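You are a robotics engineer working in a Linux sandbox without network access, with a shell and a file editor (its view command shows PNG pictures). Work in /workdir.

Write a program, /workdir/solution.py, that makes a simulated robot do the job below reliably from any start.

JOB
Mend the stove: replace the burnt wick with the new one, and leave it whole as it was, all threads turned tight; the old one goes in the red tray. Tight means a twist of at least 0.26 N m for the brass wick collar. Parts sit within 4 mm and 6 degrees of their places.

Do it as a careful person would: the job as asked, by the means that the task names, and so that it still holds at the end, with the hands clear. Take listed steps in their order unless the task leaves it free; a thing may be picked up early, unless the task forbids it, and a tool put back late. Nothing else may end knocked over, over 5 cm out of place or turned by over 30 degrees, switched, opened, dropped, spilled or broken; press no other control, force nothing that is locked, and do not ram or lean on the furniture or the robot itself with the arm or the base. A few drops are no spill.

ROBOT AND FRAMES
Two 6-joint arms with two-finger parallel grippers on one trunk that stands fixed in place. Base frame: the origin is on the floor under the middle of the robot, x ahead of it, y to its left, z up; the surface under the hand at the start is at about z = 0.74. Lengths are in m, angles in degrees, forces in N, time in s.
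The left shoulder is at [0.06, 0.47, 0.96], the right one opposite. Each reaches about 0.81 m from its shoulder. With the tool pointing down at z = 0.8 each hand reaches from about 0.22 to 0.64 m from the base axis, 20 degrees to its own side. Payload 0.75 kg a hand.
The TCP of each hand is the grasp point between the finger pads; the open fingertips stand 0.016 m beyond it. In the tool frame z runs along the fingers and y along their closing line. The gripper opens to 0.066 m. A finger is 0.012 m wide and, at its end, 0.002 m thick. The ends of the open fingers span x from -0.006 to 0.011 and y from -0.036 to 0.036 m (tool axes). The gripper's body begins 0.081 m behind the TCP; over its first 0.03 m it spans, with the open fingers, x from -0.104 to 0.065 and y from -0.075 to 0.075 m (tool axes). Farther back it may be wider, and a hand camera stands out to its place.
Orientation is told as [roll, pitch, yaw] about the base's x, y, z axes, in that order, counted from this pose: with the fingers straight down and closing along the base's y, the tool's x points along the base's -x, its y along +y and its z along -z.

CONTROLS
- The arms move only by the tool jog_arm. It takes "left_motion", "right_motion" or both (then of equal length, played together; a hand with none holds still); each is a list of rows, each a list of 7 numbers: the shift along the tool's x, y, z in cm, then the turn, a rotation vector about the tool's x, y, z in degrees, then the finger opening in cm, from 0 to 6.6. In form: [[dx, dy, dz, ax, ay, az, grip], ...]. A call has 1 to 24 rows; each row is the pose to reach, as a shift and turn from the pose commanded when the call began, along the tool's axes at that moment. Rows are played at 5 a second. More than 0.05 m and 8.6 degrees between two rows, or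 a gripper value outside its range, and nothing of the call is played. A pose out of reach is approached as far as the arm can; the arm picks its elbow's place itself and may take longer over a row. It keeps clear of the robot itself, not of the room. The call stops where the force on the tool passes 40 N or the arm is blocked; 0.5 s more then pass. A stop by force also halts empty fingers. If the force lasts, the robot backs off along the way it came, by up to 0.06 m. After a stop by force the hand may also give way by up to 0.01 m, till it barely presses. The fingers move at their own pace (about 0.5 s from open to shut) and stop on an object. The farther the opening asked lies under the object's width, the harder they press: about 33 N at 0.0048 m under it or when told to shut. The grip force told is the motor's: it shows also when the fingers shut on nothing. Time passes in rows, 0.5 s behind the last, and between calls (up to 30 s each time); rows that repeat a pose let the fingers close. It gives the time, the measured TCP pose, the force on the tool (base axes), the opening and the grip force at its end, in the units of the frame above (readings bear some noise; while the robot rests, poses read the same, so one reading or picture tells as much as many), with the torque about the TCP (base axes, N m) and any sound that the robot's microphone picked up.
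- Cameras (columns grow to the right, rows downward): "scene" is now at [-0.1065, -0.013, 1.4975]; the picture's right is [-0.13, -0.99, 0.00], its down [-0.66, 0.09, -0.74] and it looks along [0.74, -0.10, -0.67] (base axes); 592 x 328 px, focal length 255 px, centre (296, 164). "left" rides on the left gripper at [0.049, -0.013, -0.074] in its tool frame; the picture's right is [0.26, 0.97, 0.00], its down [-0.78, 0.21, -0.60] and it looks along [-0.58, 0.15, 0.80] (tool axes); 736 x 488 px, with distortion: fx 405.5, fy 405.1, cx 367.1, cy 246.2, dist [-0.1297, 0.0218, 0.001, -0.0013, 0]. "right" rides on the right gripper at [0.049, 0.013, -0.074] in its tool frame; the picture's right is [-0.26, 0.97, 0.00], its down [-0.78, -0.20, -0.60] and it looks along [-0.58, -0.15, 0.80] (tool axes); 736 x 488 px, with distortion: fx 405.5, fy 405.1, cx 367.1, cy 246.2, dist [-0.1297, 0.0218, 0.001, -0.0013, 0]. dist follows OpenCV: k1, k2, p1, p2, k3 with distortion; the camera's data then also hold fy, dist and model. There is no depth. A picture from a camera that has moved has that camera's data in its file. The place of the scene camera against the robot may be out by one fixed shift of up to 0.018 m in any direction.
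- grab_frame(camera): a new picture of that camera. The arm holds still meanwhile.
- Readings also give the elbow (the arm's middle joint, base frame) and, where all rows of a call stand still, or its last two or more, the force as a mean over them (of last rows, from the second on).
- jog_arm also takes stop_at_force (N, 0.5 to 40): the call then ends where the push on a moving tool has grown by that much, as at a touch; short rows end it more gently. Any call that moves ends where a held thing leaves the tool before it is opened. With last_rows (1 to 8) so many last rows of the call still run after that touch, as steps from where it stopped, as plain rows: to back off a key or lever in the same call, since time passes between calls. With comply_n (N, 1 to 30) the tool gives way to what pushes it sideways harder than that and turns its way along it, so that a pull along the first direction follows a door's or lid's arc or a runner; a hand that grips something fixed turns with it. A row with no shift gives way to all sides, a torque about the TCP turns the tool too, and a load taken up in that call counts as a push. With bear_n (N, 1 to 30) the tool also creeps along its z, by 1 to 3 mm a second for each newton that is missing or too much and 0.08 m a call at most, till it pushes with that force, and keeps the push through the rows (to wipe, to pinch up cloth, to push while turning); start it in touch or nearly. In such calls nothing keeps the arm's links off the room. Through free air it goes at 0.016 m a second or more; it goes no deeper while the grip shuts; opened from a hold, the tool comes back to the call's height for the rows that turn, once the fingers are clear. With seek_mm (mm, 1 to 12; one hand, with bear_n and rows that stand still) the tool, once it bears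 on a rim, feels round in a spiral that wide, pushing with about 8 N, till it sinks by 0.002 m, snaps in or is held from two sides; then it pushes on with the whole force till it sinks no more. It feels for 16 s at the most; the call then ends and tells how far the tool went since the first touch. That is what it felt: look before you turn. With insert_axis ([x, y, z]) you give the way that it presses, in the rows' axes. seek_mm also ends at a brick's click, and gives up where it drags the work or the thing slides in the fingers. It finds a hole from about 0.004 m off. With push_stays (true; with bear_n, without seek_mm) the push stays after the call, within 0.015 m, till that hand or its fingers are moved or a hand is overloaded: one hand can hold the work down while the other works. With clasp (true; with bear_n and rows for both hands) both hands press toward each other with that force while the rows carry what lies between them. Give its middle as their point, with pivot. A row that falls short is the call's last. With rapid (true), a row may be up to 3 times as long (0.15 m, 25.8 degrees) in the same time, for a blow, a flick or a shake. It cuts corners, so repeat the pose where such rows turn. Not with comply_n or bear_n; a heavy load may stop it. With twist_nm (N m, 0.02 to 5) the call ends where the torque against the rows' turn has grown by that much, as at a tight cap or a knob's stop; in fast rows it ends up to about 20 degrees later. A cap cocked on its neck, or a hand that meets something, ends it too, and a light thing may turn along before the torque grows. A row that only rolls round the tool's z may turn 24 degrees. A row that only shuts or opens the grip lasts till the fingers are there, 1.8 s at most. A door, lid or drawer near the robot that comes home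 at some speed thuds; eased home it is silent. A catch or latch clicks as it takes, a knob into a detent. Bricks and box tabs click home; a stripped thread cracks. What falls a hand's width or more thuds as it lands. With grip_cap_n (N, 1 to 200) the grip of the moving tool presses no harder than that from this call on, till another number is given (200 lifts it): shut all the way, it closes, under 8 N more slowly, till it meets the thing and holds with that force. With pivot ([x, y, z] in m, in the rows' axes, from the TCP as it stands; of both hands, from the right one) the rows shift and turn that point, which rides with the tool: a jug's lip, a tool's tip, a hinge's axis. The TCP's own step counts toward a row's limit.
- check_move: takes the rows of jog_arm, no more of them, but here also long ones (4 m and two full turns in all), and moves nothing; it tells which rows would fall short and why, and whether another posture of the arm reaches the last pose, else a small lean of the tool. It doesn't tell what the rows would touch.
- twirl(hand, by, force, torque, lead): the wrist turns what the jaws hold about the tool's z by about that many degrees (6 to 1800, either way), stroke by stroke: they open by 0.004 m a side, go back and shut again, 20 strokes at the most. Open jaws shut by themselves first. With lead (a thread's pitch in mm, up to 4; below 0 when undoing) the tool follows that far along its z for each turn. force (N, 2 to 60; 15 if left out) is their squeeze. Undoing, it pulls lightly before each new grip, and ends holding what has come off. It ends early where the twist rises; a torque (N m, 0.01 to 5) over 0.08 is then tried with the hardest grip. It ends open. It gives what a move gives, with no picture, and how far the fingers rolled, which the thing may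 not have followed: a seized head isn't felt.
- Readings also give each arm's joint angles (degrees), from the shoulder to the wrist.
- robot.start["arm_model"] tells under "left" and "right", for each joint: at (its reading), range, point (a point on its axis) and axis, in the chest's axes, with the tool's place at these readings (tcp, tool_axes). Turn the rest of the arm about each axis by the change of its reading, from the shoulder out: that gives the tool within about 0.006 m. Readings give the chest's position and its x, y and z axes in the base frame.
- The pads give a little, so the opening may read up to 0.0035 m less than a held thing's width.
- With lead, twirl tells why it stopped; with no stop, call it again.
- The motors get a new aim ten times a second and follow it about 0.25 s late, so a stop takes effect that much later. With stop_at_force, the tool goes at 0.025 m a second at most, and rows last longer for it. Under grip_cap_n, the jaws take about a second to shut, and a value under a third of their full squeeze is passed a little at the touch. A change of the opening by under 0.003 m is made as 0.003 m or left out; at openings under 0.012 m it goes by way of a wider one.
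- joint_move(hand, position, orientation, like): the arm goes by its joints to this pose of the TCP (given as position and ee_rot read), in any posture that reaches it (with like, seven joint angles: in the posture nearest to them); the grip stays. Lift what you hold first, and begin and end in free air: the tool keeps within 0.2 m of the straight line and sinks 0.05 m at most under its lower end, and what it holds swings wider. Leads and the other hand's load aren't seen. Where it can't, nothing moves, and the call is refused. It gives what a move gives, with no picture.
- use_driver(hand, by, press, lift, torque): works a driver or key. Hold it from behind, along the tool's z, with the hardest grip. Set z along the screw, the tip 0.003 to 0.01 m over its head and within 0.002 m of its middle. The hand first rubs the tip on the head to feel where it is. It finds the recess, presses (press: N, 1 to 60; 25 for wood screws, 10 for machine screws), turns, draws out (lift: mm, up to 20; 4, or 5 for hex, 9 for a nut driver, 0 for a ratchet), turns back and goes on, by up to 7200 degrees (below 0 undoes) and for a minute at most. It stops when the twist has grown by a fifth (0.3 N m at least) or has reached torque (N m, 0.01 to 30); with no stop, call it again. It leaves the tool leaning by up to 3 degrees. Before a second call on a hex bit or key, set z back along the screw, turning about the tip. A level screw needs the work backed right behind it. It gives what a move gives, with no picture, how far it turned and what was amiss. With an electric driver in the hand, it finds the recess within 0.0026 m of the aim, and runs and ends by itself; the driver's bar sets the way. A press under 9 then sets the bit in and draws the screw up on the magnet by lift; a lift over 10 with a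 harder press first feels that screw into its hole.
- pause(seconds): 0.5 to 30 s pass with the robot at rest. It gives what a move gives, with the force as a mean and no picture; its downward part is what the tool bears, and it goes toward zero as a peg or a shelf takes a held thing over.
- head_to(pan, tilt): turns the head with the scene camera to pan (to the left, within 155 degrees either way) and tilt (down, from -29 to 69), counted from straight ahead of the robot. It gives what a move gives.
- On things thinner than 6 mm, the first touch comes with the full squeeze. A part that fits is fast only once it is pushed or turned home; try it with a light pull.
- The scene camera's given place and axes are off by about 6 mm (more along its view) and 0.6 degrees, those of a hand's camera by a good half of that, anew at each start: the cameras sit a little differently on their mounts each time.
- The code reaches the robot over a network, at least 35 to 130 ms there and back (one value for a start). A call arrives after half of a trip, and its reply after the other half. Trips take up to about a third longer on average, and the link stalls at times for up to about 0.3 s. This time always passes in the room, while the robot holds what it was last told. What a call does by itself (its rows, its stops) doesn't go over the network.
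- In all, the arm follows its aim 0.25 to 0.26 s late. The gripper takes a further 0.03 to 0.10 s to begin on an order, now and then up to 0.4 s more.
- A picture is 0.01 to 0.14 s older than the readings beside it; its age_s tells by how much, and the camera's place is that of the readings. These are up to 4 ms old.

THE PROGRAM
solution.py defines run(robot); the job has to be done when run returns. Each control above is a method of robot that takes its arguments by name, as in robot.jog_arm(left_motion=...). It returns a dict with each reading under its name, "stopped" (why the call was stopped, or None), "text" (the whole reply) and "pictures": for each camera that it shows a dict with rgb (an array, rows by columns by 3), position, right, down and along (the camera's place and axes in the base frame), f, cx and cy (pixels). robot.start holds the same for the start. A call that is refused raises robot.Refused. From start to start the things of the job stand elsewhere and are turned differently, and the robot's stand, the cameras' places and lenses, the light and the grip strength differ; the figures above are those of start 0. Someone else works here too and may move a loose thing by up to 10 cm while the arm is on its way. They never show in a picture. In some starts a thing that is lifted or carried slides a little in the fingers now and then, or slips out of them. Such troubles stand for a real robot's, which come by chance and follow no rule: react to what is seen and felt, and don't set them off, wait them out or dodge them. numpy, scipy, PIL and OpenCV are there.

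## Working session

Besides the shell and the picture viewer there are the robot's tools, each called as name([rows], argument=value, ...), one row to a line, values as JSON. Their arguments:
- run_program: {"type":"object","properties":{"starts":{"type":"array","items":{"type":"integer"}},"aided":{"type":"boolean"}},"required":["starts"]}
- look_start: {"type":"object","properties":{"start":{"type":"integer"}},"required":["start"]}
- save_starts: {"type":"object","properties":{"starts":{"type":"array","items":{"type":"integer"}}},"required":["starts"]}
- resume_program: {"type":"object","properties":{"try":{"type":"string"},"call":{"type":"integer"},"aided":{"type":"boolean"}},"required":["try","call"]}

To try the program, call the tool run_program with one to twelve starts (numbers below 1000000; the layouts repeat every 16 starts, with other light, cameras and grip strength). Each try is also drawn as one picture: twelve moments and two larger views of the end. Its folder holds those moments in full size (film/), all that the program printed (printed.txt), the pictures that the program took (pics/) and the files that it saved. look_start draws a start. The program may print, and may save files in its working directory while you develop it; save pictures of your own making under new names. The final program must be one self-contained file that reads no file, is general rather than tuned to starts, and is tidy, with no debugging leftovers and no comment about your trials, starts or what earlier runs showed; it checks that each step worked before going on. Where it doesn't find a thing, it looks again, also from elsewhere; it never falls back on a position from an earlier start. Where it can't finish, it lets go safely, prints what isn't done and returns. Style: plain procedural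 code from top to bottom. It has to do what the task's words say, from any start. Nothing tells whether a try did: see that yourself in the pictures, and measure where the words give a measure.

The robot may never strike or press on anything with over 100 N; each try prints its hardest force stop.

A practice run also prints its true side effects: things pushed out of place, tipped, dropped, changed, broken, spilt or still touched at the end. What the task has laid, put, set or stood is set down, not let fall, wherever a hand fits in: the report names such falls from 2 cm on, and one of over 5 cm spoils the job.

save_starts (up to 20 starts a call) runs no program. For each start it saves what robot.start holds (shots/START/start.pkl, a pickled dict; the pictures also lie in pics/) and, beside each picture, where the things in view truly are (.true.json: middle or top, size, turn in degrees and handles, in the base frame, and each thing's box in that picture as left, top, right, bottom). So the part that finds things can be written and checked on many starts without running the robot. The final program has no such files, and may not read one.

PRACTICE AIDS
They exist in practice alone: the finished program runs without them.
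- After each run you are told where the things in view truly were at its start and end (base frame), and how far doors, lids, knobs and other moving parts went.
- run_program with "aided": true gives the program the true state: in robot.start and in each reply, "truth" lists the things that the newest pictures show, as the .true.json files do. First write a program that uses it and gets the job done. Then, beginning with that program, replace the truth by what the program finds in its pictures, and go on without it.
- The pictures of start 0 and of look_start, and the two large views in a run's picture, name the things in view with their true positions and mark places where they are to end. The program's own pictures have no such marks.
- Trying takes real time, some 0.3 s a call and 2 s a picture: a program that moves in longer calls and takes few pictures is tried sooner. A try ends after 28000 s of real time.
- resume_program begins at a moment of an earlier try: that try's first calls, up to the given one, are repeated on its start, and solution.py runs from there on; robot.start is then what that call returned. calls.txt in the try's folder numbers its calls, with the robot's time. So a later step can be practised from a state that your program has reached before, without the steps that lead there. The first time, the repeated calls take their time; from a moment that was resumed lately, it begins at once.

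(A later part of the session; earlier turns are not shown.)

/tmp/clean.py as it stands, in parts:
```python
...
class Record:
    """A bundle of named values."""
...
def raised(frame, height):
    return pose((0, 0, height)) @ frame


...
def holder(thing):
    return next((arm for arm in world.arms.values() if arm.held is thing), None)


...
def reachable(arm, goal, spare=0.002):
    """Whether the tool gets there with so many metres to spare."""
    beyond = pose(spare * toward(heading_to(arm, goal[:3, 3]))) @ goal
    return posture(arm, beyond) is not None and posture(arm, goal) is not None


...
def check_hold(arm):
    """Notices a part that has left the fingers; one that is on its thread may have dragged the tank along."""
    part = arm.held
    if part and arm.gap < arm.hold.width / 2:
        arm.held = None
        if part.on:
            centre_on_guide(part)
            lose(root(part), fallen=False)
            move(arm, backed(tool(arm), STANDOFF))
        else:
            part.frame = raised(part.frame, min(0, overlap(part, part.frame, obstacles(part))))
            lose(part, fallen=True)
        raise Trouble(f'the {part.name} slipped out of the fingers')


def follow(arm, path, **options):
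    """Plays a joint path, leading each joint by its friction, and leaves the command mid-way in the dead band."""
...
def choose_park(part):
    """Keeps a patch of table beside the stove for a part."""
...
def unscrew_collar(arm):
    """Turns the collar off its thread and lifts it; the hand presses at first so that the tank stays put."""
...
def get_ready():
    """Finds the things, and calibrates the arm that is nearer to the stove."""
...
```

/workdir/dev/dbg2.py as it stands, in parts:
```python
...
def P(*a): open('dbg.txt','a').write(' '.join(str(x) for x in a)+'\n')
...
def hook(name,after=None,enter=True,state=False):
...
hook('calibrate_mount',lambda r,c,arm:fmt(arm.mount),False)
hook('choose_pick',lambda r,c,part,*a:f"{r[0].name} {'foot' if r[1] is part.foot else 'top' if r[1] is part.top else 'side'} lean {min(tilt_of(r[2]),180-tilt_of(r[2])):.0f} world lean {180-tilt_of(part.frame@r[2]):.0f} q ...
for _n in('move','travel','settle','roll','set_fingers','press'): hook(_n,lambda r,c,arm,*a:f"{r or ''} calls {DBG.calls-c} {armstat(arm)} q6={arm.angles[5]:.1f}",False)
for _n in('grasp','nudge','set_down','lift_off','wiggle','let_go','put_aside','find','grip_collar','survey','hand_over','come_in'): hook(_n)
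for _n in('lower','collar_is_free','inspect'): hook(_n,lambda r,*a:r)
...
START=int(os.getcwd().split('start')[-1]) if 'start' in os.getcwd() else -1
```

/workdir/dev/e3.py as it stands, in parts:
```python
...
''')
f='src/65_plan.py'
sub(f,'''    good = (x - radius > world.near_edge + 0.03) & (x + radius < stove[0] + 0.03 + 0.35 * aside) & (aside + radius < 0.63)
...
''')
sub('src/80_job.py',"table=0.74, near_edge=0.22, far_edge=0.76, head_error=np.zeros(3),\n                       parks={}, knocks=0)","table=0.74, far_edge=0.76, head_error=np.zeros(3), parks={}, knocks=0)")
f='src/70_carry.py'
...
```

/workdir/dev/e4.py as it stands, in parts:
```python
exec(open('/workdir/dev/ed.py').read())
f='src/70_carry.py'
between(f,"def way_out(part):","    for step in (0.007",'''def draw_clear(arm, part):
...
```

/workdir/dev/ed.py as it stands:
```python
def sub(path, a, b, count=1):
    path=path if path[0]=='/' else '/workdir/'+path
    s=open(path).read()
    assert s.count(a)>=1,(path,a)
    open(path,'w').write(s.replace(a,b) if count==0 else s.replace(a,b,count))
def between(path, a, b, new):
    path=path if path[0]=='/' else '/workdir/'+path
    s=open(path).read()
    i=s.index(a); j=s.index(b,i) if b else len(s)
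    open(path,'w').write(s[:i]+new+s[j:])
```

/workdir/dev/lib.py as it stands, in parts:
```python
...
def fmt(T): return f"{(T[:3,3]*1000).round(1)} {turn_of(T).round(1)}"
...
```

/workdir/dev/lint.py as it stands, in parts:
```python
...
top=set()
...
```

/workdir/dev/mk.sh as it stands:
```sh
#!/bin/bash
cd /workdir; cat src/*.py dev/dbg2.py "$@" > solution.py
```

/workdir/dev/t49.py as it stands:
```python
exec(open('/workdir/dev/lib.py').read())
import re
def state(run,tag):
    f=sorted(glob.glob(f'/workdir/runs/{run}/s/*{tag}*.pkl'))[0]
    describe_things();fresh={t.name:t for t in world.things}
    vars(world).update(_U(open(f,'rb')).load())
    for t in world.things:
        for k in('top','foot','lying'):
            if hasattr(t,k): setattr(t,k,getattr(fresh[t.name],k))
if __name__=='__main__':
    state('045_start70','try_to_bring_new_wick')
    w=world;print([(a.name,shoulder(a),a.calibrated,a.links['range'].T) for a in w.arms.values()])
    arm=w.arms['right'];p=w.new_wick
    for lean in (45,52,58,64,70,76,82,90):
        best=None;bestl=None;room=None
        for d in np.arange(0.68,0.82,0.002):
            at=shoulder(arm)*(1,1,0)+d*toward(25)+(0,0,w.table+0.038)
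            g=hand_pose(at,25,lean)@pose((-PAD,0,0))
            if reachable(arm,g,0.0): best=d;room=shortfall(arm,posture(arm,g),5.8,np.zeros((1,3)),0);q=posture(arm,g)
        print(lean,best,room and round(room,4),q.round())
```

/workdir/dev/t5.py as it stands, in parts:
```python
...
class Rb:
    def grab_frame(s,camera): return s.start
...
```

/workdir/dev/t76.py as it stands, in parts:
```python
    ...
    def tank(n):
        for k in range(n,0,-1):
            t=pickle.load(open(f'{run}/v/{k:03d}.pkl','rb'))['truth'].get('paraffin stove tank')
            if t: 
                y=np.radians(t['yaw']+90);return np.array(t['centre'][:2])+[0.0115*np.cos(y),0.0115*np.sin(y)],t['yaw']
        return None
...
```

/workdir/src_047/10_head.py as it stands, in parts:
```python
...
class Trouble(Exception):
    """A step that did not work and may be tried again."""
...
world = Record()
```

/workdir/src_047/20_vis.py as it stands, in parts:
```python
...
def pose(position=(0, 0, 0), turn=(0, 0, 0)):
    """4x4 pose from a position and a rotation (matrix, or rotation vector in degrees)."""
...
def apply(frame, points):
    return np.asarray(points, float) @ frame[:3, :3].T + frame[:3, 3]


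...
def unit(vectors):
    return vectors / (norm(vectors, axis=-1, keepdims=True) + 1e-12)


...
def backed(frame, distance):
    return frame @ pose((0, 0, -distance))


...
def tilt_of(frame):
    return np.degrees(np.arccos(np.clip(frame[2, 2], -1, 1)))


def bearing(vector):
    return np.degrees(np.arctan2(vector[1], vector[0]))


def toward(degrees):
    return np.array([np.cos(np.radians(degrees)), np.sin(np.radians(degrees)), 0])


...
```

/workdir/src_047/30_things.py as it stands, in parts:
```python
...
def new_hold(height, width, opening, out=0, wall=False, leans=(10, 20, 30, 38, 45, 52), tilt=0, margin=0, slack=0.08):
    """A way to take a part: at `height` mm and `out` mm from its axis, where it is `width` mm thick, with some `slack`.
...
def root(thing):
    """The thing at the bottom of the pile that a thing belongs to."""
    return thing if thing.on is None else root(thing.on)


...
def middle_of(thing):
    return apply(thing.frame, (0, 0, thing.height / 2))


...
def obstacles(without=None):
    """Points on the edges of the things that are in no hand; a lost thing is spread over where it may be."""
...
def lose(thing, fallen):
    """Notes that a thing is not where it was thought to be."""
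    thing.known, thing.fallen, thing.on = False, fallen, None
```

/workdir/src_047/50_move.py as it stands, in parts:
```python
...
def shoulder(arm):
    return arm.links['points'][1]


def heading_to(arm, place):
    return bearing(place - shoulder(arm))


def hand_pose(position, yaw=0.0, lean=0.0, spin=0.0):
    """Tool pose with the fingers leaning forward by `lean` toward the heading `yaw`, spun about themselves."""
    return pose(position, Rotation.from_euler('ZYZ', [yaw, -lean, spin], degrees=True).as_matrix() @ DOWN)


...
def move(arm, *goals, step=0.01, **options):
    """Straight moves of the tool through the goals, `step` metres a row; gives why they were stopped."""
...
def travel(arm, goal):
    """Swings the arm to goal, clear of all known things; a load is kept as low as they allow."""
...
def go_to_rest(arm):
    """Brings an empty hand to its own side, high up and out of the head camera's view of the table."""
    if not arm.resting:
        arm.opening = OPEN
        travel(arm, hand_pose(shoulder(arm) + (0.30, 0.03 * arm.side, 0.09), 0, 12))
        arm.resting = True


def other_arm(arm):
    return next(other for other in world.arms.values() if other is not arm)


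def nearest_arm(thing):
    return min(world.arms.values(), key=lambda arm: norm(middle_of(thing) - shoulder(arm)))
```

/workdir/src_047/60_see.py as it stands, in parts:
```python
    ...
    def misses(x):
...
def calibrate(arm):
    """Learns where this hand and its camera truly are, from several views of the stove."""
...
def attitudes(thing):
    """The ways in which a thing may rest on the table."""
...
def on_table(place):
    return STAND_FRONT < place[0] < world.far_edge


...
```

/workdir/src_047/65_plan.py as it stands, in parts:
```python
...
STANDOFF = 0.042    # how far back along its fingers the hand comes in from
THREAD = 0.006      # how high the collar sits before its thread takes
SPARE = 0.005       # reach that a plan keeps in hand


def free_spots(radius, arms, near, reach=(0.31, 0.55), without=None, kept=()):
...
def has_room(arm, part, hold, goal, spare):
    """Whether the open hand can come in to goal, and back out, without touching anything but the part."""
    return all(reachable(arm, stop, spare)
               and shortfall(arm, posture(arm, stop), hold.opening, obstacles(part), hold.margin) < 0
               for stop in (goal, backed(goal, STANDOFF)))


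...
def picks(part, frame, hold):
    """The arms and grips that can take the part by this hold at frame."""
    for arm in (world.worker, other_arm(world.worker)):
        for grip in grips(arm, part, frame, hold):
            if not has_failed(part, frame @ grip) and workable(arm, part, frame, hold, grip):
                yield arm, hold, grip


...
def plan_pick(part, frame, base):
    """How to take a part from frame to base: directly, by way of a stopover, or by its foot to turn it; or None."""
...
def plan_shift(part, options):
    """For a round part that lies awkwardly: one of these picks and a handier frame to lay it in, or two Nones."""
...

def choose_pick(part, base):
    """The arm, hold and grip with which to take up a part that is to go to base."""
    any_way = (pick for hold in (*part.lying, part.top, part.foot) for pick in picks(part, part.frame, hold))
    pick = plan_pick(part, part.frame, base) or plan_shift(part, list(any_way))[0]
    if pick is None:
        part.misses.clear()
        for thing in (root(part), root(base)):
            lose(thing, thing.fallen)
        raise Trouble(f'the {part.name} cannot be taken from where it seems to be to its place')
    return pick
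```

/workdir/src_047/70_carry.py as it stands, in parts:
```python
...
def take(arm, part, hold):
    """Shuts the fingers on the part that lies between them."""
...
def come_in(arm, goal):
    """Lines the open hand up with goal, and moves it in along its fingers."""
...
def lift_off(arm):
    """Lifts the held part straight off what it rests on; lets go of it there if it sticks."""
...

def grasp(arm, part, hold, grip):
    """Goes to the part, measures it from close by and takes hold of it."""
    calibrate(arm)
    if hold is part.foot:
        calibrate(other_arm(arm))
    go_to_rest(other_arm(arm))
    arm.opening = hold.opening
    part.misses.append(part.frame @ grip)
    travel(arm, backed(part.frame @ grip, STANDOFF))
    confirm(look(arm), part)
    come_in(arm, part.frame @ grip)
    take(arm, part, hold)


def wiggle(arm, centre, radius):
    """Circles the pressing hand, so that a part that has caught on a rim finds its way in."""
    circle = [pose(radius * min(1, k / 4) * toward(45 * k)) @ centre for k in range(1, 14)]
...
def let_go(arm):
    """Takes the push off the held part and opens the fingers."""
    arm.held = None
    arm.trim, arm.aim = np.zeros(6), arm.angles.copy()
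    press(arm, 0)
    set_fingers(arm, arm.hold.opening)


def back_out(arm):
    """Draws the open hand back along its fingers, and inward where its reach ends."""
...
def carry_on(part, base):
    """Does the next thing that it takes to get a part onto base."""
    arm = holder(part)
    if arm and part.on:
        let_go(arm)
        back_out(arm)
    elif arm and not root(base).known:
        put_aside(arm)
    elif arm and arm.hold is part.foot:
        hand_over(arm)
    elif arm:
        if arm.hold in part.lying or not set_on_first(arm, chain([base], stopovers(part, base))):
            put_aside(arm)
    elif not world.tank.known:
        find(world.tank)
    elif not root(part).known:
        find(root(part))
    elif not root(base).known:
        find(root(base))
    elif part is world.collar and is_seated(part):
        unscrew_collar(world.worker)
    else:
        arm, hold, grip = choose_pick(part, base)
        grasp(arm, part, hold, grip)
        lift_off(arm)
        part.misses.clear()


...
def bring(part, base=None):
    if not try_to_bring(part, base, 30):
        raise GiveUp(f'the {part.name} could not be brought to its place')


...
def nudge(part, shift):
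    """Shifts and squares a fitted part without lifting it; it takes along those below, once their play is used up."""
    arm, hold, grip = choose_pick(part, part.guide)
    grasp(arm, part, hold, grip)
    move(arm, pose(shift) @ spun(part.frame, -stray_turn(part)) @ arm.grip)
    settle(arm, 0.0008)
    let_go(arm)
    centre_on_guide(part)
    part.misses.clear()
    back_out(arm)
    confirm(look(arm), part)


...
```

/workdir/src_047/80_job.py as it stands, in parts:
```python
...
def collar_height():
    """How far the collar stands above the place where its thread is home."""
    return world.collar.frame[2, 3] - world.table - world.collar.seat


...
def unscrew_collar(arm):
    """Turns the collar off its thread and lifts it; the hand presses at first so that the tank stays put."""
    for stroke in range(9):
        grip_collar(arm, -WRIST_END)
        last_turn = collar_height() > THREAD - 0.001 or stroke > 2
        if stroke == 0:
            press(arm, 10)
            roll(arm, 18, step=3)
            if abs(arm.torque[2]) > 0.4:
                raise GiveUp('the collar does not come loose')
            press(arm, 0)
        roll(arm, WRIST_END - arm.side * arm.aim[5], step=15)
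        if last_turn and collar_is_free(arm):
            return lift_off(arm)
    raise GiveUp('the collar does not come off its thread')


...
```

```bash
cd /workdir; grep -H -B3 "roll(left,18\|roll(right,18" runs/04[0-8]*/dbg.txt | grep -v "^--" | grep "roll(\|collar_height" | sed 's/runs\///; s/dbg.txt.//; s/  */ /g' | cut -c1-190 | awk '/collar_height/{h=$NF} /roll/{print $1,"h",h,$(NF-5),$(NF-4),$(NF-3),$(NF-2),$(NF-1)}' | head -70; ls runs/048_start94/s; ls dev/x*.py
```

```text
045_start202/ h 0.26 F=[-0.4, 0.8, 8.2] Tz=-0.09 gap=47.0
045_start202/ h 6.37 F=[0.6, 0.8, 5.2] Tz=-0.2 gap=46.5
045_start202/ h 5.71 F=[-3.3, 1.5, 7.0] Tz=-0.13 gap=46.3
045_start203/ h 0.62 F=[-2.1, 1.9, 7.0] Tz=-0.08 gap=46.5
045_start64/ h -0.02 F=[-6.4, 5.4, 4.6] Tz=-0.12 gap=46.2
045_start66/ h 0.22 F=[-3.0, 1.3, 4.3] Tz=-0.07 gap=46.6
045_start70/ h 0.73 F=[-0.3, -0.5, 11.0] Tz=-0.07 gap=46.4
045_start72/ h -0.04 F=[-5.9, 1.7, 6.2] Tz=-0.09 gap=47.0
048_start89/ h 0.51 F=[-0.7, 0.6, 8.8] Tz=-0.14 gap=46.4
048_start94/ h -0.19 F=[-3.4, 1.2, 4.8] Tz=-0.1 gap=46.9
016_try_to_bring_pan_rest_._30.0.pkl
034_try_to_bring_top_plate_._30.0.pkl
050_try_to_bring_chimney_._30.0.pkl
070_try_to_bring_burner_cone_._30.0.pkl
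090_try_to_bring_flame_spreader_._30.0.pkl
110_try_to_bring_wick_collar_._30.0.pkl
110_unscrew_collar_left.pkl
169_try_to_bring_burnt_wick_red_tray_30.0.pkl
191_try_to_bring_new_wick_tank_30.0.pkl
215_try_to_bring_wick_collar_tank_9.0.pkl
237_run_collar_down_left.pkl
293_tighten_collar_left_0.12.pkl
314_try_to_bring_flame_spreader_tank_30.0.pkl
336_try_to_bring_burner_cone_tank_9.0.pkl
359_try_to_bring_chimney_tank_9.0.pkl
405_try_to_bring_top_plate_chimney_9.0.pkl
453_try_to_bring_pan_rest_top_plate_9.0.pkl
472_true_up_pan_rest.pkl
dev/x1.py
dev/x2.py
dev/x3.py
dev/x4.py
dev/x5.py
dev/x6.py
dev/x7.py
dev/x8.py
dev/x9.py
```

```bash
cd /workdir && cat > dev/t51.py <<'E'
exec(open('/workdir/dev/t49.py').read().split("if __name__")[0])
state('048_start94','try_to_bring_flame_spreader_tank')
w=world;p=w.spreader
for t in w.things: print(t.name,fmt(t.frame),t.on and t.on.name)
p.fallen=True
ways=attitudes(p)[2:]
for way in ways:
    m=apply(way,(0,0,p.height/2))
    p.frame=pose((0.493-m[0],0.425-m[1],w.table))@way
    t0=time.time()
    any_way=[pick for hold in (*p.lying,p.top,p.foot) for pick in picks(p,p.frame,hold)]
    a=plan_pick(p,p.frame,w.tank); b=None if a else plan_shift(p,any_way)[0]
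    print(round(bearing(p.frame[:3,2])),round(tilt_of(p.frame)),len(any_way),a is not None,b is not None,round(time.time()-t0,1))
E
python dev/t51.py
```

```text
tank [548.3 296.6 740.5] [ 0.4  0.1 -5.8] None
wick tube [548.4 296.1 803.5] [ 0.4  0.1 -5. ] tank
red tray [349.4  50.6 739. ] [ 0.1 -0.1 40.9] None
burnt wick [349.5  50.4 743. ] [ -0.1  -0.2 -39.9] red tray
new wick [548.4 296.  815.5] [ 0.4  0.1 -5. ] tank
wick collar [548.4 296.1 804. ] [ 0.5  0.  19.5] tank
flame spreader [390.8 386.5 741.1] [ 0.2 -0.2  9.1] None
burner cone [423.8 496.8 741.6] [-0.6 -0.2 25.7] None
chimney [398.4 697.5 740.9] [-0.2 -0.6 62.2] None
top plate [629.6 740.7 741.2] [ 0.  -0.  48.5] None
pan rest [582.7 536.8 740.2] [-0.4  0.9 52.5] None
0 64 0 False False 0.6
20 64 12 True False 0.5
40 64 15 True False 0.6
60 64 11 True False 0.6
80 64 5 False True 1.1
100 64 5 True False 0.8
120 64 4 True False 0.7
140 64 5 True False 0.8
160 64 4 True False 0.7
180 64 3 False True 1.1
-160 64 0 False False 0.8
-140 64 0 False False 0.8
-120 64 4 False True 1.0
-100 64 8 True False 0.7
-80 64 4 True False 0.6
-60 64 4 True False 0.5
-40 64 2 False True 0.9
-20 64 0 False False 0.8
```

```bash
cd /workdir && cat > solution.py <<'E'
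def show(tag, r):
    print(tag, r.get('left_position'), r.get('left_ee_rot'), 'F', r.get('left_force'), 'T', r.get('left_ft_torque'),
          'gap', r.get('left_finger_gap'), 'q6', r.get('left_joint angles')[-1], r.get('stopped'))
def truth(robot):
    r = robot.grab_frame(camera='left')
    print([(t['name'], t.get('centre'), t.get('yaw'), t.get('tilt')) for t in r.get('truth', []) if 'collar' in t['name'] or 'tank' in t['name']])
def run(robot):
    show('start', robot.start)
    truth(robot)
    show('unpress', robot.jog_arm(left_motion=[[0, 0, -1.2, 0, 0, 0, 0]] * 3))
    for k in range(6):
        show('roll', robot.jog_arm(left_motion=[[0, 0, 0, 0, 0, -15 * j, 0] for j in (1, 2, 3, 3, 3)]))
        if k in (0, 5):
            truth(robot)
    show('lift', robot.jog_arm(left_motion=[[0, 0, -0.4 * j, 0, 0, 0, 0] for j in (1, 2, 3, 4, 5, 5, 5)]))
    truth(robot)
E
cat > dev/t52.py <<'E'
exec(open('/workdir/dev/t49.py').read().split("if __name__")[0])
state('048_start94','try_to_bring_flame_spreader_tank')
w=world;p=w.spreader;p.fallen=True
def can(p,base):
    any_way=(pick for hold in (*p.lying,p.top,p.foot) for pick in picks(p,p.frame,hold))
    return (plan_pick(p,p.frame,base) or plan_shift(p,list(any_way))[0]) is not None
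every=list(w.things)
for way in attitudes(p)[2:]:
    if round(bearing(way[:3,2])) not in (0,-160,-140,-20): continue
    m=apply(way,(0,0,p.height/2));p.frame=pose((0.493-m[0],0.425-m[1],w.table))@way
    out=[]
    for gone in ([],[w.cone],[w.rest],[w.cone,w.rest]):
        w.things=[t for t in every if t not in gone];out.append(can(p,w.tank))
    print(round(bearing(way[:3,2])),out,flush=True)
rng=np.random.default_rng(1);n=np.zeros(3,int);ways=attitudes(p)[2:]
while n[0]<150:
    w.things=every
    way=ways[rng.integers(len(ways))];m=apply(way,(0,0,p.height/2))
    at=np.array([rng.uniform(0.3,0.62),rng.uniform(0.1,0.6)]);p.frame=pose((at[0]-m[0],at[1]-m[1],w.table))@way
    if cdist(apply(p.frame,p.points),obstacles(p)).min()<0.004 or any(norm(at-middle_of(t)[:2])<(0.087 if t is w.tank else t.radius*0.8) for t in every if t is not p): continue
    n[0]+=1
    if not can(p,w.tank):
        n[1]+=1;w.things=[t for t in every if t is p or t not in w.covers]
        ok=can(p,w.tank);n[2]+=not ok
        print(at.round(3),round(bearing(way[:3,2])),'to tank axis',round(norm(at-w.tank.frame[:2,3]),3),'freed' if ok else 'STILL',flush=True)
print(n)
E
(python dev/t52.py > dev/t52.out 2>&1 &)
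```

```text
(no output)
```

resume_program(try="047_start89", call=174, aided=true)

```text
start 89: the program ran to its end; ended at 398 s after 12 calls; force stops 0; side effects: stove guide is still touched; picture: runs/049_start89/film.png
truly, at the start (base frame, m): new wick middle [0.398, 0.026, 0.763], turned 147.0 degrees; flame spreader middle [0.55, 0.2, 0.86], turned -90.0 degrees; burner cone middle [0.55, 0.2, 0.844], turned -90.0 degrees; stove chimney middle [0.55, 0.2, 0.85], turned -90.0 degrees; stove top plate middle [0.55, 0.2, 0.902], turned -90.0 degrees; iron pan rest middle [0.55, 0.2, 0.913], turned -90.0 degrees; stove scrap top [0.581, 0.015, 0.744], turned 88.0 degrees; paraffin stove tank middle [0.538, 0.201, 0.799], turned -90.0 degrees; red tray middle [0.581, 0.015, 0.755], turned 88.0 degrees
truly, at the end (base frame, m): new wick middle [0.398, 0.026, 0.763], turned 147.0 degrees; flame spreader middle [0.392, 0.286, 0.76], turned -90.0 degrees; burner cone middle [0.461, 0.381, 0.781], turned -74.0 degrees; stove chimney middle [0.401, 0.601, 0.794], turned -27.0 degrees; stove top plate middle [0.621, 0.68, 0.75], turned -38.0 degrees; iron pan rest middle [0.6, 0.47, 0.754], turned -45.0 degrees; brass wick collar middle [0.546, 0.204, 0.848], turned 11.0 degrees; burnt wick middle [0.547, 0.204, 0.838], turned -71.0 degrees; stove scrap top [0.581, 0.015, 0.744], turned 88.0 degrees; paraffin stove tank middle [0.536, 0.203, 0.799], turned -87.0 degrees; red tray middle [0.581, 0.015, 0.755], turned 88.0 degrees; paraffin stove leaflet middle [0.848, 0.098, 0.873], turned -96.0 degrees
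start [0.5527, 0.2015, 0.85] [-1.1, -0.4, -172.1] F [-1.1, 0.5, 4.2] T [-0.05, -0.03, -0.49] gap 0.0467 q6 -143.2 None
[('brass wick collar', [0.55, 0.2, 0.835], 99.0, 0), ('paraffin stove tank', [0.539, 0.201, 0.799], -90.0, 0)]
unpress [0.5501, 0.2045, 0.8509] [-1.8, -1.5, -171.0] F [-3.4, 2.0, -0.6] T [-0.04, -0.11, -0.03] gap 0.0467 q6 -142.3 None
roll [0.55, 0.2047, 0.8513] [-2.4, 0.1, -126.4] F [-3.4, 2.1, -0.2] T [-0.02, -0.04, -0.04] gap 0.0467 q6 -97.7 None
[('brass wick collar', [0.548, 0.202, 0.836], 145.0, 1), ('paraffin stove tank', [0.536, 0.203, 0.799], -87.0, 0)]
roll [0.5494, 0.2046, 0.8521] [-1.8, 1.9, -81.0] F [0.0, 0.7, 0.4] T [0.04, 0.07, -0.06] gap 0.0467 q6 -52.3 None
roll [0.5486, 0.2042, 0.8519] [0.1, 2.7, -36.0] F [0.6, -0.7, 0.4] T [0.01, 0.15, -0.03] gap 0.0467 q6 -7.3 None
roll [0.5481, 0.2035, 0.8518] [1.8, 1.9, 8.7] F [-1.9, 0.8, 0.4] T [0.0, 0.13, -0.05] gap 0.0467 q6 37.4 None
roll [0.5484, 0.2027, 0.8518] [2.5, 0.0, 53.8] F [-6.2, 3.2, -0.1] T [-0.06, -0.06, -0.02] gap 0.0467 q6 82.6 None
roll [0.5494, 0.2023, 0.8513] [1.6, -1.6, 98.8] F [-0.5, 0.7, 0.9] T [-0.07, 0.01, -0.03] gap 0.0467 q6 127.6 None
[('brass wick collar', [0.548, 0.203, 0.836], 11.0, 2), ('paraffin stove tank', [0.536, 0.203, 0.799], -87.0, 0)]
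lift [0.5477, 0.2036, 0.8626] [2.4, -2.4, 98.8] F [-2.5, 1.8, -2.7] T [-0.03, -0.03, -0.05] gap 0.0467 q6 127.6 None
[('brass wick collar', [0.546, 0.204, 0.848], 11.0, 3), ('paraffin stove tank', [0.536, 0.203, 0.799], -87.0, 0)]
```

```bash
cd /workdir && cp dev/final_046.py solution.py; cat dev/t52.out
```

```text
0 [False, False, False, False]
-160 [False, False, False, False]
-140 [False, False, False, False]
-20 [False, False, False, False]
[0.454 0.547] -40 to tank axis 0.268 freed
[0.374 0.521] -100 to tank axis 0.284 freed
[0.427 0.57 ] 180 to tank axis 0.3 freed
[0.59  0.108] -100 to tank axis 0.193 STILL
[0.419 0.339] 40 to tank axis 0.136 STILL
[0.605 0.177] -160 to tank axis 0.132 STILL
[0.424 0.27 ] -20 to tank axis 0.127 STILL
[0.42  0.412] 160 to tank axis 0.172 freed
[0.428 0.276] 60 to tank axis 0.122 STILL
[0.578 0.125] 60 to tank axis 0.174 STILL
[0.435 0.336] 40 to tank axis 0.121 STILL
[0.593 0.179] 80 to tank axis 0.126 STILL
[0.589 0.149] -140 to tank axis 0.153 STILL
[0.58  0.168] 0 to tank axis 0.133 STILL
[0.542 0.189] -20 to tank axis 0.108 STILL
[0.461 0.565] 140 to tank axis 0.282 freed
[0.593 0.416] 180 to tank axis 0.127 STILL
[0.368 0.48 ] -60 to tank axis 0.257 freed
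[150  18  12]
```

```bash
cd /workdir && cat dev/ed.py; for f in dev/x7.py dev/x8.py dev/x9.py; do echo "== $f"; cat $f; done; sed -n 1,36p src/10_head.py
```

```text
def sub(path, a, b, count=1):
    path=path if path[0]=='/' else '/workdir/'+path
    s=open(path).read()
    assert s.count(a)>=1,(path,a)
    open(path,'w').write(s.replace(a,b) if count==0 else s.replace(a,b,count))
def between(path, a, b, new):
    path=path if path[0]=='/' else '/workdir/'+path
    s=open(path).read()
    i=s.index(a); j=s.index(b,i) if b else len(s)
    open(path,'w').write(s[:i]+new+s[j:])
== dev/x7.py

def run(robot):
    import glob
    load_state(robot,sorted(glob.glob(f'/workdir/runs/039_start{START}/s/*try_to_bring_pan_rest_top_plate_9*'))[0])
    describe=world.rest
    try:
        fit_over(world.rest,world.plate);true_up(world.rest)
    except Exception: P(traceback.format_exc());raise
    for arm in world.arms.values(): stand_back(arm)
== dev/x8.py
def mend_stove(to_do):
    get_ready()
    for part in (world.rest, world.plate, world.chimney): bring(part)
    P('beliefs',bearing(world.chimney.frame[:,0])-90,bearing(world.tank.frame[:,0])-90)
    bring(world.chimney,world.tank)
== dev/x9.py
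_mt=measure_turn;FORCE=Record(done=False)
def measure_turn(arm,top):
    if START==202 and top is world.chimney and top.on and not FORCE.done:
        FORCE.done=True;P('FORCED skip');return
    _mt(arm,top)
    if top is world.tank and START in(202,203):
        world.tank.frame=spun(world.tank.frame,{202:14,203:180}[START]);P('FORCED spin')
_oa=off_axis
def off_axis(things,lean):
    r=_oa(things,lean);P('OFF',(r*1000).round(1),[(t.name,round(bearing(t.frame[:,0])-90,1),ty(t.name.split()[-1])) for t in things]);return r
"""Replaces the wick of a paraffin stove.

The stove and its parts are found by laying the edges of solid models on the camera pictures. The arm
is calibrated on the stove, and every grasp and every fit is aimed by a fresh look of the hand camera.
"""
from itertools import chain, compress, islice, product

import cv2
import numpy as np
from numpy.linalg import inv, norm
from scipy.ndimage import maximum_filter
from scipy.optimize import least_squares
from scipy.spatial import ConvexHull
from scipy.spatial.distance import cdist
from scipy.spatial.transform import Rotation


class Record:
    """A bundle of named values."""

    def __init__(self, **values):
        vars(self).update(values)


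class Trouble(Exception):
    """A step that did not work and may be tried again."""


class GiveUp(Exception):
    """Something that keeps the job from being finished."""


world = Record()
```

```bash
cd /workdir && python - <<'E'
exec(open('dev/ed.py').read())
sub('src/65_plan.py',"""SPARE = 0.005       # reach that a plan keeps in hand
""","""SPARE = 0.005       # reach that a plan keeps in hand
PUSH = 0.055        # how far a fallen part is pushed where there is no room to take it
""")
between('src/65_plan.py','def choose_pick(part, base):',None,'''def choose_pick(part, base):
    """The arm, hold and grip with which to take up a part that is to go to base, or None."""
    any_way = (pick for hold in (*part.lying, part.top, part.foot) for pick in picks(part, part.frame, hold))
    return plan_pick(part, part.frame, base) or plan_shift(part, list(any_way))[0]


def open_ways(arm, part):
    """Directions in which a part can slide over the table without coming nearer to anything; the best first."""
    around, scores = obstacles(part)[:, :2], {}
    for degrees in range(0, 360, 15):
        path = middle_of(part) + np.outer(np.linspace(0, PUSH, 5), toward(degrees))
        rooms = cdist(path[:, :2], around).min(1)
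        if on_table(path[-1]) and rooms.min() > min(rooms[0] - 0.003, part.radius + 0.015):
            scores[degrees] = rooms[-1] - max(norm((path[-1] - shoulder(arm))[:2]) - 0.5, 0)
    return [toward(degrees) for degrees in sorted(scores, key=scores.get, reverse=True)]


def plan_push(arm, part):
    """Tool poses between which the shut fingers can push a part along the table, from behind; or None."""
    middle, points, shut = middle_of(part), apply(part.frame, part.points), new_hold(0, 0, 0, margin=-2)
    for way in open_ways(arm, part) if points[:, 2].min() < world.table + 0.01 else []:
        for gap, turn, lean, spin in product((0.012, 0.024), (0, -60, 60), (10, 30, 48), (0, 90 * arm.side)):
            behind = middle + (((points - middle) @ way).min() - gap) * way
            start = hand_pose((*behind[:2], world.table + 0.022), heading_to(arm, behind) + turn, lean, spin)
            stops = [pose(share * (gap + PUSH) * way) @ start for share in (0.5, 1)]
            if has_room(arm, None, shut, start, SPARE) and all(has_room(arm, part, shut, s, SPARE) for s in stops):
                return start, stops[-1]
    return None


''')
sub('src/70_carry.py','''def grasp(arm, part, hold, grip):
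    """Goes to the part, measures it from close by and takes hold of it."""
    calibrate(arm)
''','''def push_clear(arm, part):
    """Pushes a fallen part toward the open table, if the shut fingers can get behind it."""
    plan = plan_push(arm, part)
    if plan is not None:
        start, end = plan
        calibrate(arm)
        go_to_rest(other_arm(arm))
        arm.opening = 0
        travel(arm, backed(start, STANDOFF))
        come_in(arm, start)
        way = unit((end - start)[:3, 3])
        move(arm, end, pose(-0.01 * way) @ end, step=0.003)
        part.frame = pose(PUSH * way) @ part.frame
        back_out(arm)


def grasp(part, base):
    """Goes to a part that is to go to base, measures it from close by and takes hold of it; gives the arm."""
    pick = choose_pick(part, base)
    if pick is None:
        part.misses.clear()
        if part.fallen:
            push_clear(nearest_arm(part), part)
        for thing in (root(part), root(base)):
            lose(thing, thing.fallen)
        raise Trouble(f'the {part.name} cannot be taken from where it seems to be to its place')
    arm, hold, grip = pick
    calibrate(arm)
''')
sub('src/70_carry.py','''    come_in(arm, part.frame @ grip)
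    take(arm, part, hold)


def wiggle''','''    come_in(arm, part.frame @ grip)
    take(arm, part, hold)
    return arm


def wiggle''')
sub('src/70_carry.py','''        arm, hold, grip = choose_pick(part, base)
        grasp(arm, part, hold, grip)
        lift_off(arm)
''','''        lift_off(grasp(part, base))
''')
sub('src/70_carry.py','''    arm, hold, grip = choose_pick(part, part.guide)
    grasp(arm, part, hold, grip)
''','''    arm = grasp(part, part.guide)
''')
sub('src/80_job.py','''        if stroke == 0:
''','''        if stroke == 0 and collar_height() < THREAD / 2:
''')
sub('src/80_job.py','''the hand presses at first so that the tank stays put."""''','''while it is tight, the hand presses so that the tank stays put."""''')
E
tail -5 src/65_plan.py | cat -A | cut -c1-60 | tail -4; head -3 src/70_carry.py; diff <(cat src_047/*.py) <(cat src/*.py) | grep -c '^[<>]'
cat > dev/t53.py <<'E'
exec(open('/workdir/dev/t49.py').read().split("if __name__")[0])
state('048_start94','try_to_bring_flame_spreader_tank')
w=world;name=sys.argv[1];p=getattr(w,name);p.fallen=True;p.on=None
base=w.tank
def attempt():
    log=[]
    for k in range(4):
        if choose_pick(p,base): return log+['ok']
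        t0=time.time();arm=nearest_arm(p);plan=plan_push(arm,p)
        if plan is None: return log+[f'NONE {time.time()-t0:.1f}s']
        way=unit((plan[1]-plan[0])[:3,3]);p.frame=pose(PUSH*way)@p.frame
        log.append(f'{arm.name} push {bearing(way):.0f} lean {180-tilt_of(plan[0]):.0f} {time.time()-t0:.1f}s')
    return log+['STILL']
ways=attitudes(p)[2:]
if name=='spreader':
  for way in ways:
    if round(bearing(way[:3,2])) not in (0,-160,-140,-20): continue
    m=apply(way,(0,0,p.height/2));p.frame=pose((0.493-m[0],0.425-m[1],w.table))@way
    print(round(bearing(way[:3,2])),attempt(),flush=True)
rng=np.random.default_rng(1);n=np.zeros(3,int)
while n[0]<100:
    way=ways[rng.integers(len(ways))];m=apply(way,(0,0,p.height/2))
    at=np.array([rng.uniform(0.22,0.68),rng.uniform(0.1,0.6)]);p.frame=pose((at[0]-m[0],at[1]-m[1],w.table))@way
    if cdist(apply(p.frame,p.points),obstacles(p)).min()<0.003 or any(norm(at-middle_of(t)[:2])<(0.087 if t is w.tank else t.radius*0.8) for t in w.things if t is not p): continue
    n[0]+=1;log=attempt()
    if log!=['ok']:
        n[1]+=1;n[2]+=log[-1]!='ok'
        print(at.round(3),round(bearing(way[:3,2])),'r',round(norm(at-w.tank.frame[:2,3]),3),log,flush=True)
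print(name,n)
E
nproc; for n in spreader collar new_wick cone; do (OMP_NUM_THREADS=1 timeout 400 python dev/t53.py $n > dev/t53_$n.out 2>&1 &); done; sleep 200; tail -n 40 dev/t53_*.out
```

```text
                return start, stops[-1]$
    return None$
$
$
# ---------------------------------------------------------------- carrying

PRESS = 0.004       # how far the command goes on beyond a touch
76
2
==> dev/t53_collar.out <==
[0.678 0.222] 120 r 0.15 ['NONE 3.2s']
[0.667 0.243] 180 r 0.13 ['NONE 3.2s']
[0.68  0.231] -80 r 0.147 ['NONE 3.0s']
[0.671 0.199] 120 r 0.157 ['NONE 2.5s']
collar [100   4   4]

==> dev/t53_cone.out <==
[0.612 0.396] 160 r 0.119 ['left push 0 lean 30 0.8s', 'ok']
[0.678 0.222] 120 r 0.15 ['NONE 3.1s']
[0.636 0.108] -100 r 0.208 ['left push -120 lean 30 0.2s', 'ok']
cone [100   3   1]

==> dev/t53_new_wick.out <==
[0.656 0.256] 180 r 0.115 ['NONE 3.2s']
[0.6   0.182] 100 r 0.125 ['left push 15 lean 48 1.6s', 'ok']
[0.678 0.222] 120 r 0.15 ['NONE 1.2s']

==> dev/t53_spreader.out <==
0 ['left push -150 lean 10 0.1s', 'ok']
-160 ['left push -150 lean 10 0.0s', 'ok']
-140 ['left push -150 lean 10 0.0s', 'ok']
-20 ['left push -150 lean 10 0.0s', 'ok']
[0.656 0.256] 180 r 0.115 ['NONE 3.1s']
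[0.577 0.407] 180 r 0.114 ['left push 150 lean 10 0.0s', 'ok']
[0.238 0.364] -100 r 0.317 ['left push 90 lean 10 2.2s', 'left push 90 lean 10 2.5s', 'NONE 2.8s']
[0.612 0.396] 160 r 0.119 ['left push 150 lean 10 0.0s', 'ok']
[0.589 0.196] -120 r 0.109 ['left push -150 lean 10 0.0s', 'ok']
[0.678 0.222] 120 r 0.15 ['NONE 1.6s']
[0.495 0.559] -120 r 0.268 ['left push 165 lean 10 0.3s', 'ok']
[0.356 0.484] 80 r 0.269 ['left push 165 lean 30 0.3s', 'ok']
[0.667 0.243] 180 r 0.13 ['NONE 1.5s']
[0.636 0.108] -100 r 0.208 ['NONE 2.1s']
[0.68  0.231] -80 r 0.147 ['NONE 1.6s']
[0.652 0.111] -80 r 0.212 ['NONE 1.5s']
[0.229 0.141] 80 r 0.355 ['left push 75 lean 30 0.4s', 'ok']
[0.473 0.379] -40 r 0.111 ['left push 60 lean 10 0.8s', 'left push -165 lean 10 0.0s', 'ok']
[0.665 0.329] -80 r 0.121 ['left push -75 lean 30 1.9s', 'NONE 1.5s']
[0.64  0.358] -40 r 0.11 ['left push 120 lean 10 0.0s', 'left push 0 lean 10 0.0s', 'ok']
spreader [100  16   8]
```

```bash
cd /workdir && python - <<'E'
exec(open('dev/ed.py').read())
sub('src/70_carry.py','''        come_in(arm, start)
        way = unit((end - start)[:3, 3])
        move(arm, end, pose(-0.01 * way) @ end, step=0.003)
''','''        lose(part, fallen=True)
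        come_in(arm, start)
        way = unit((end - start)[:3, 3])
        move(arm, end, pose(-0.01 * way) @ end, step=0.003)
''')
sub('dev/dbg2.py','''hook('choose_pick',lambda r,c,part,*a:f"''','''hook('choose_pick',lambda r,c,part,*a:r and f"''')
sub('dev/dbg2.py',"""'grasp','nudge',""","""'grasp','push_clear','nudge',""")
E
cat > dev/x10.py <<'E'
hook('plan_push',lambda r,c,arm,part:r and f"from {fmt(r[0])} to {fmt(r[1])} part {(middle_of(part)*1000).round()} axis {part.frame[:3,2].round(2)}",False)
FORCE=Record(left=0)
_cp=choose_pick
def choose_pick(part,base):
    if part.fallen and FORCE.left:
        FORCE.left-=1;P('FORCED no pick; natural:',_cp(part,base) is not None);return None
    return _cp(part,base)
def lay(part,where,dist,toward_deg,tilts):
    arm=holder(part)
    if not arm: arm=grasp(part,choose_park(part));lift_off(arm)
    for dd,rise,db,tilt,yaw in product((0,0.02,0.04),(0.008,0.02,0.035),(0,-30,30,-60,60,-100,100,180),tilts,range(0,360,30)):
        at=world.tank.frame[:3,3]+(dist+dd)*toward(where)+(0,0,rise+part.solids[0]['points'][:,0].max()*0)
        frame=pose(at,tilt*toward(toward_deg+db+90))@pose(turn=(0,0,yaw))
        frame=raised(frame,world.table+rise-apply(frame,part.points)[:,2].min())
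        g=frame@arm.grip
        if cdist(apply(frame,part.points),obstacles(part)).min()>0.008 and reachable(arm,raised(g,0.06)) and has_room(arm,part,new_hold(0,0,part.top.opening,margin=-4),g,0.003): break
    else: P('no lay');return
    P('LAY',fmt(frame),dd,rise,db,tilt)
    travel(arm,raised(g,0.06));move(arm,g);let_go(arm);back_out(arm);part.frame=frame;lose(part,True);FORCE.left=1
def mend_stove(to_do):
    w=world;get_ready();k=START-210
    for part in (w.rest,w.plate,w.chimney): bring(part)
    if k in(6,7):
        lay(w.cone,(170,-120)[k-6],0.17,(100,-60)[k-6],(70,60,50));bring(w.cone);return
    bring(w.cone)
    if k<6:
        lay(w.spreader,(112,170,-110,140,-150,80)[k],(0.125,0.13,0.115,0.125,0.125,0.12)[k],(-160,80,170,40,-60,180)[k],(35,25))
        bring(w.spreader,w.tank);return
    bring(w.spreader)
    unscrew_collar(w.worker)
    if k in(8,9,10):
        bring(w.collar,w.tank);P('FORCED second unscrewing');unscrew_collar(w.worker)
    if k in(8,9):
        lay(w.collar,(-120,170)[k-8],0.135,(170,80)[k-8],(80,70,60));bring(w.collar);return
    bring(w.collar)
    lay(w.old_wick,(-120,170)[k-10],0.13,(170,80)[k-10],(80,70,60));bring(w.old_wick,w.tray)
E
bash dev/mk.sh dev/x10.py && python -c "import ast;ast.parse(open('solution.py').read())" && cat src/*.py > /tmp/clean.py && python dev/lint.py /tmp/clean.py
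```

```text
unused top ['run']
attrs never read set()
```

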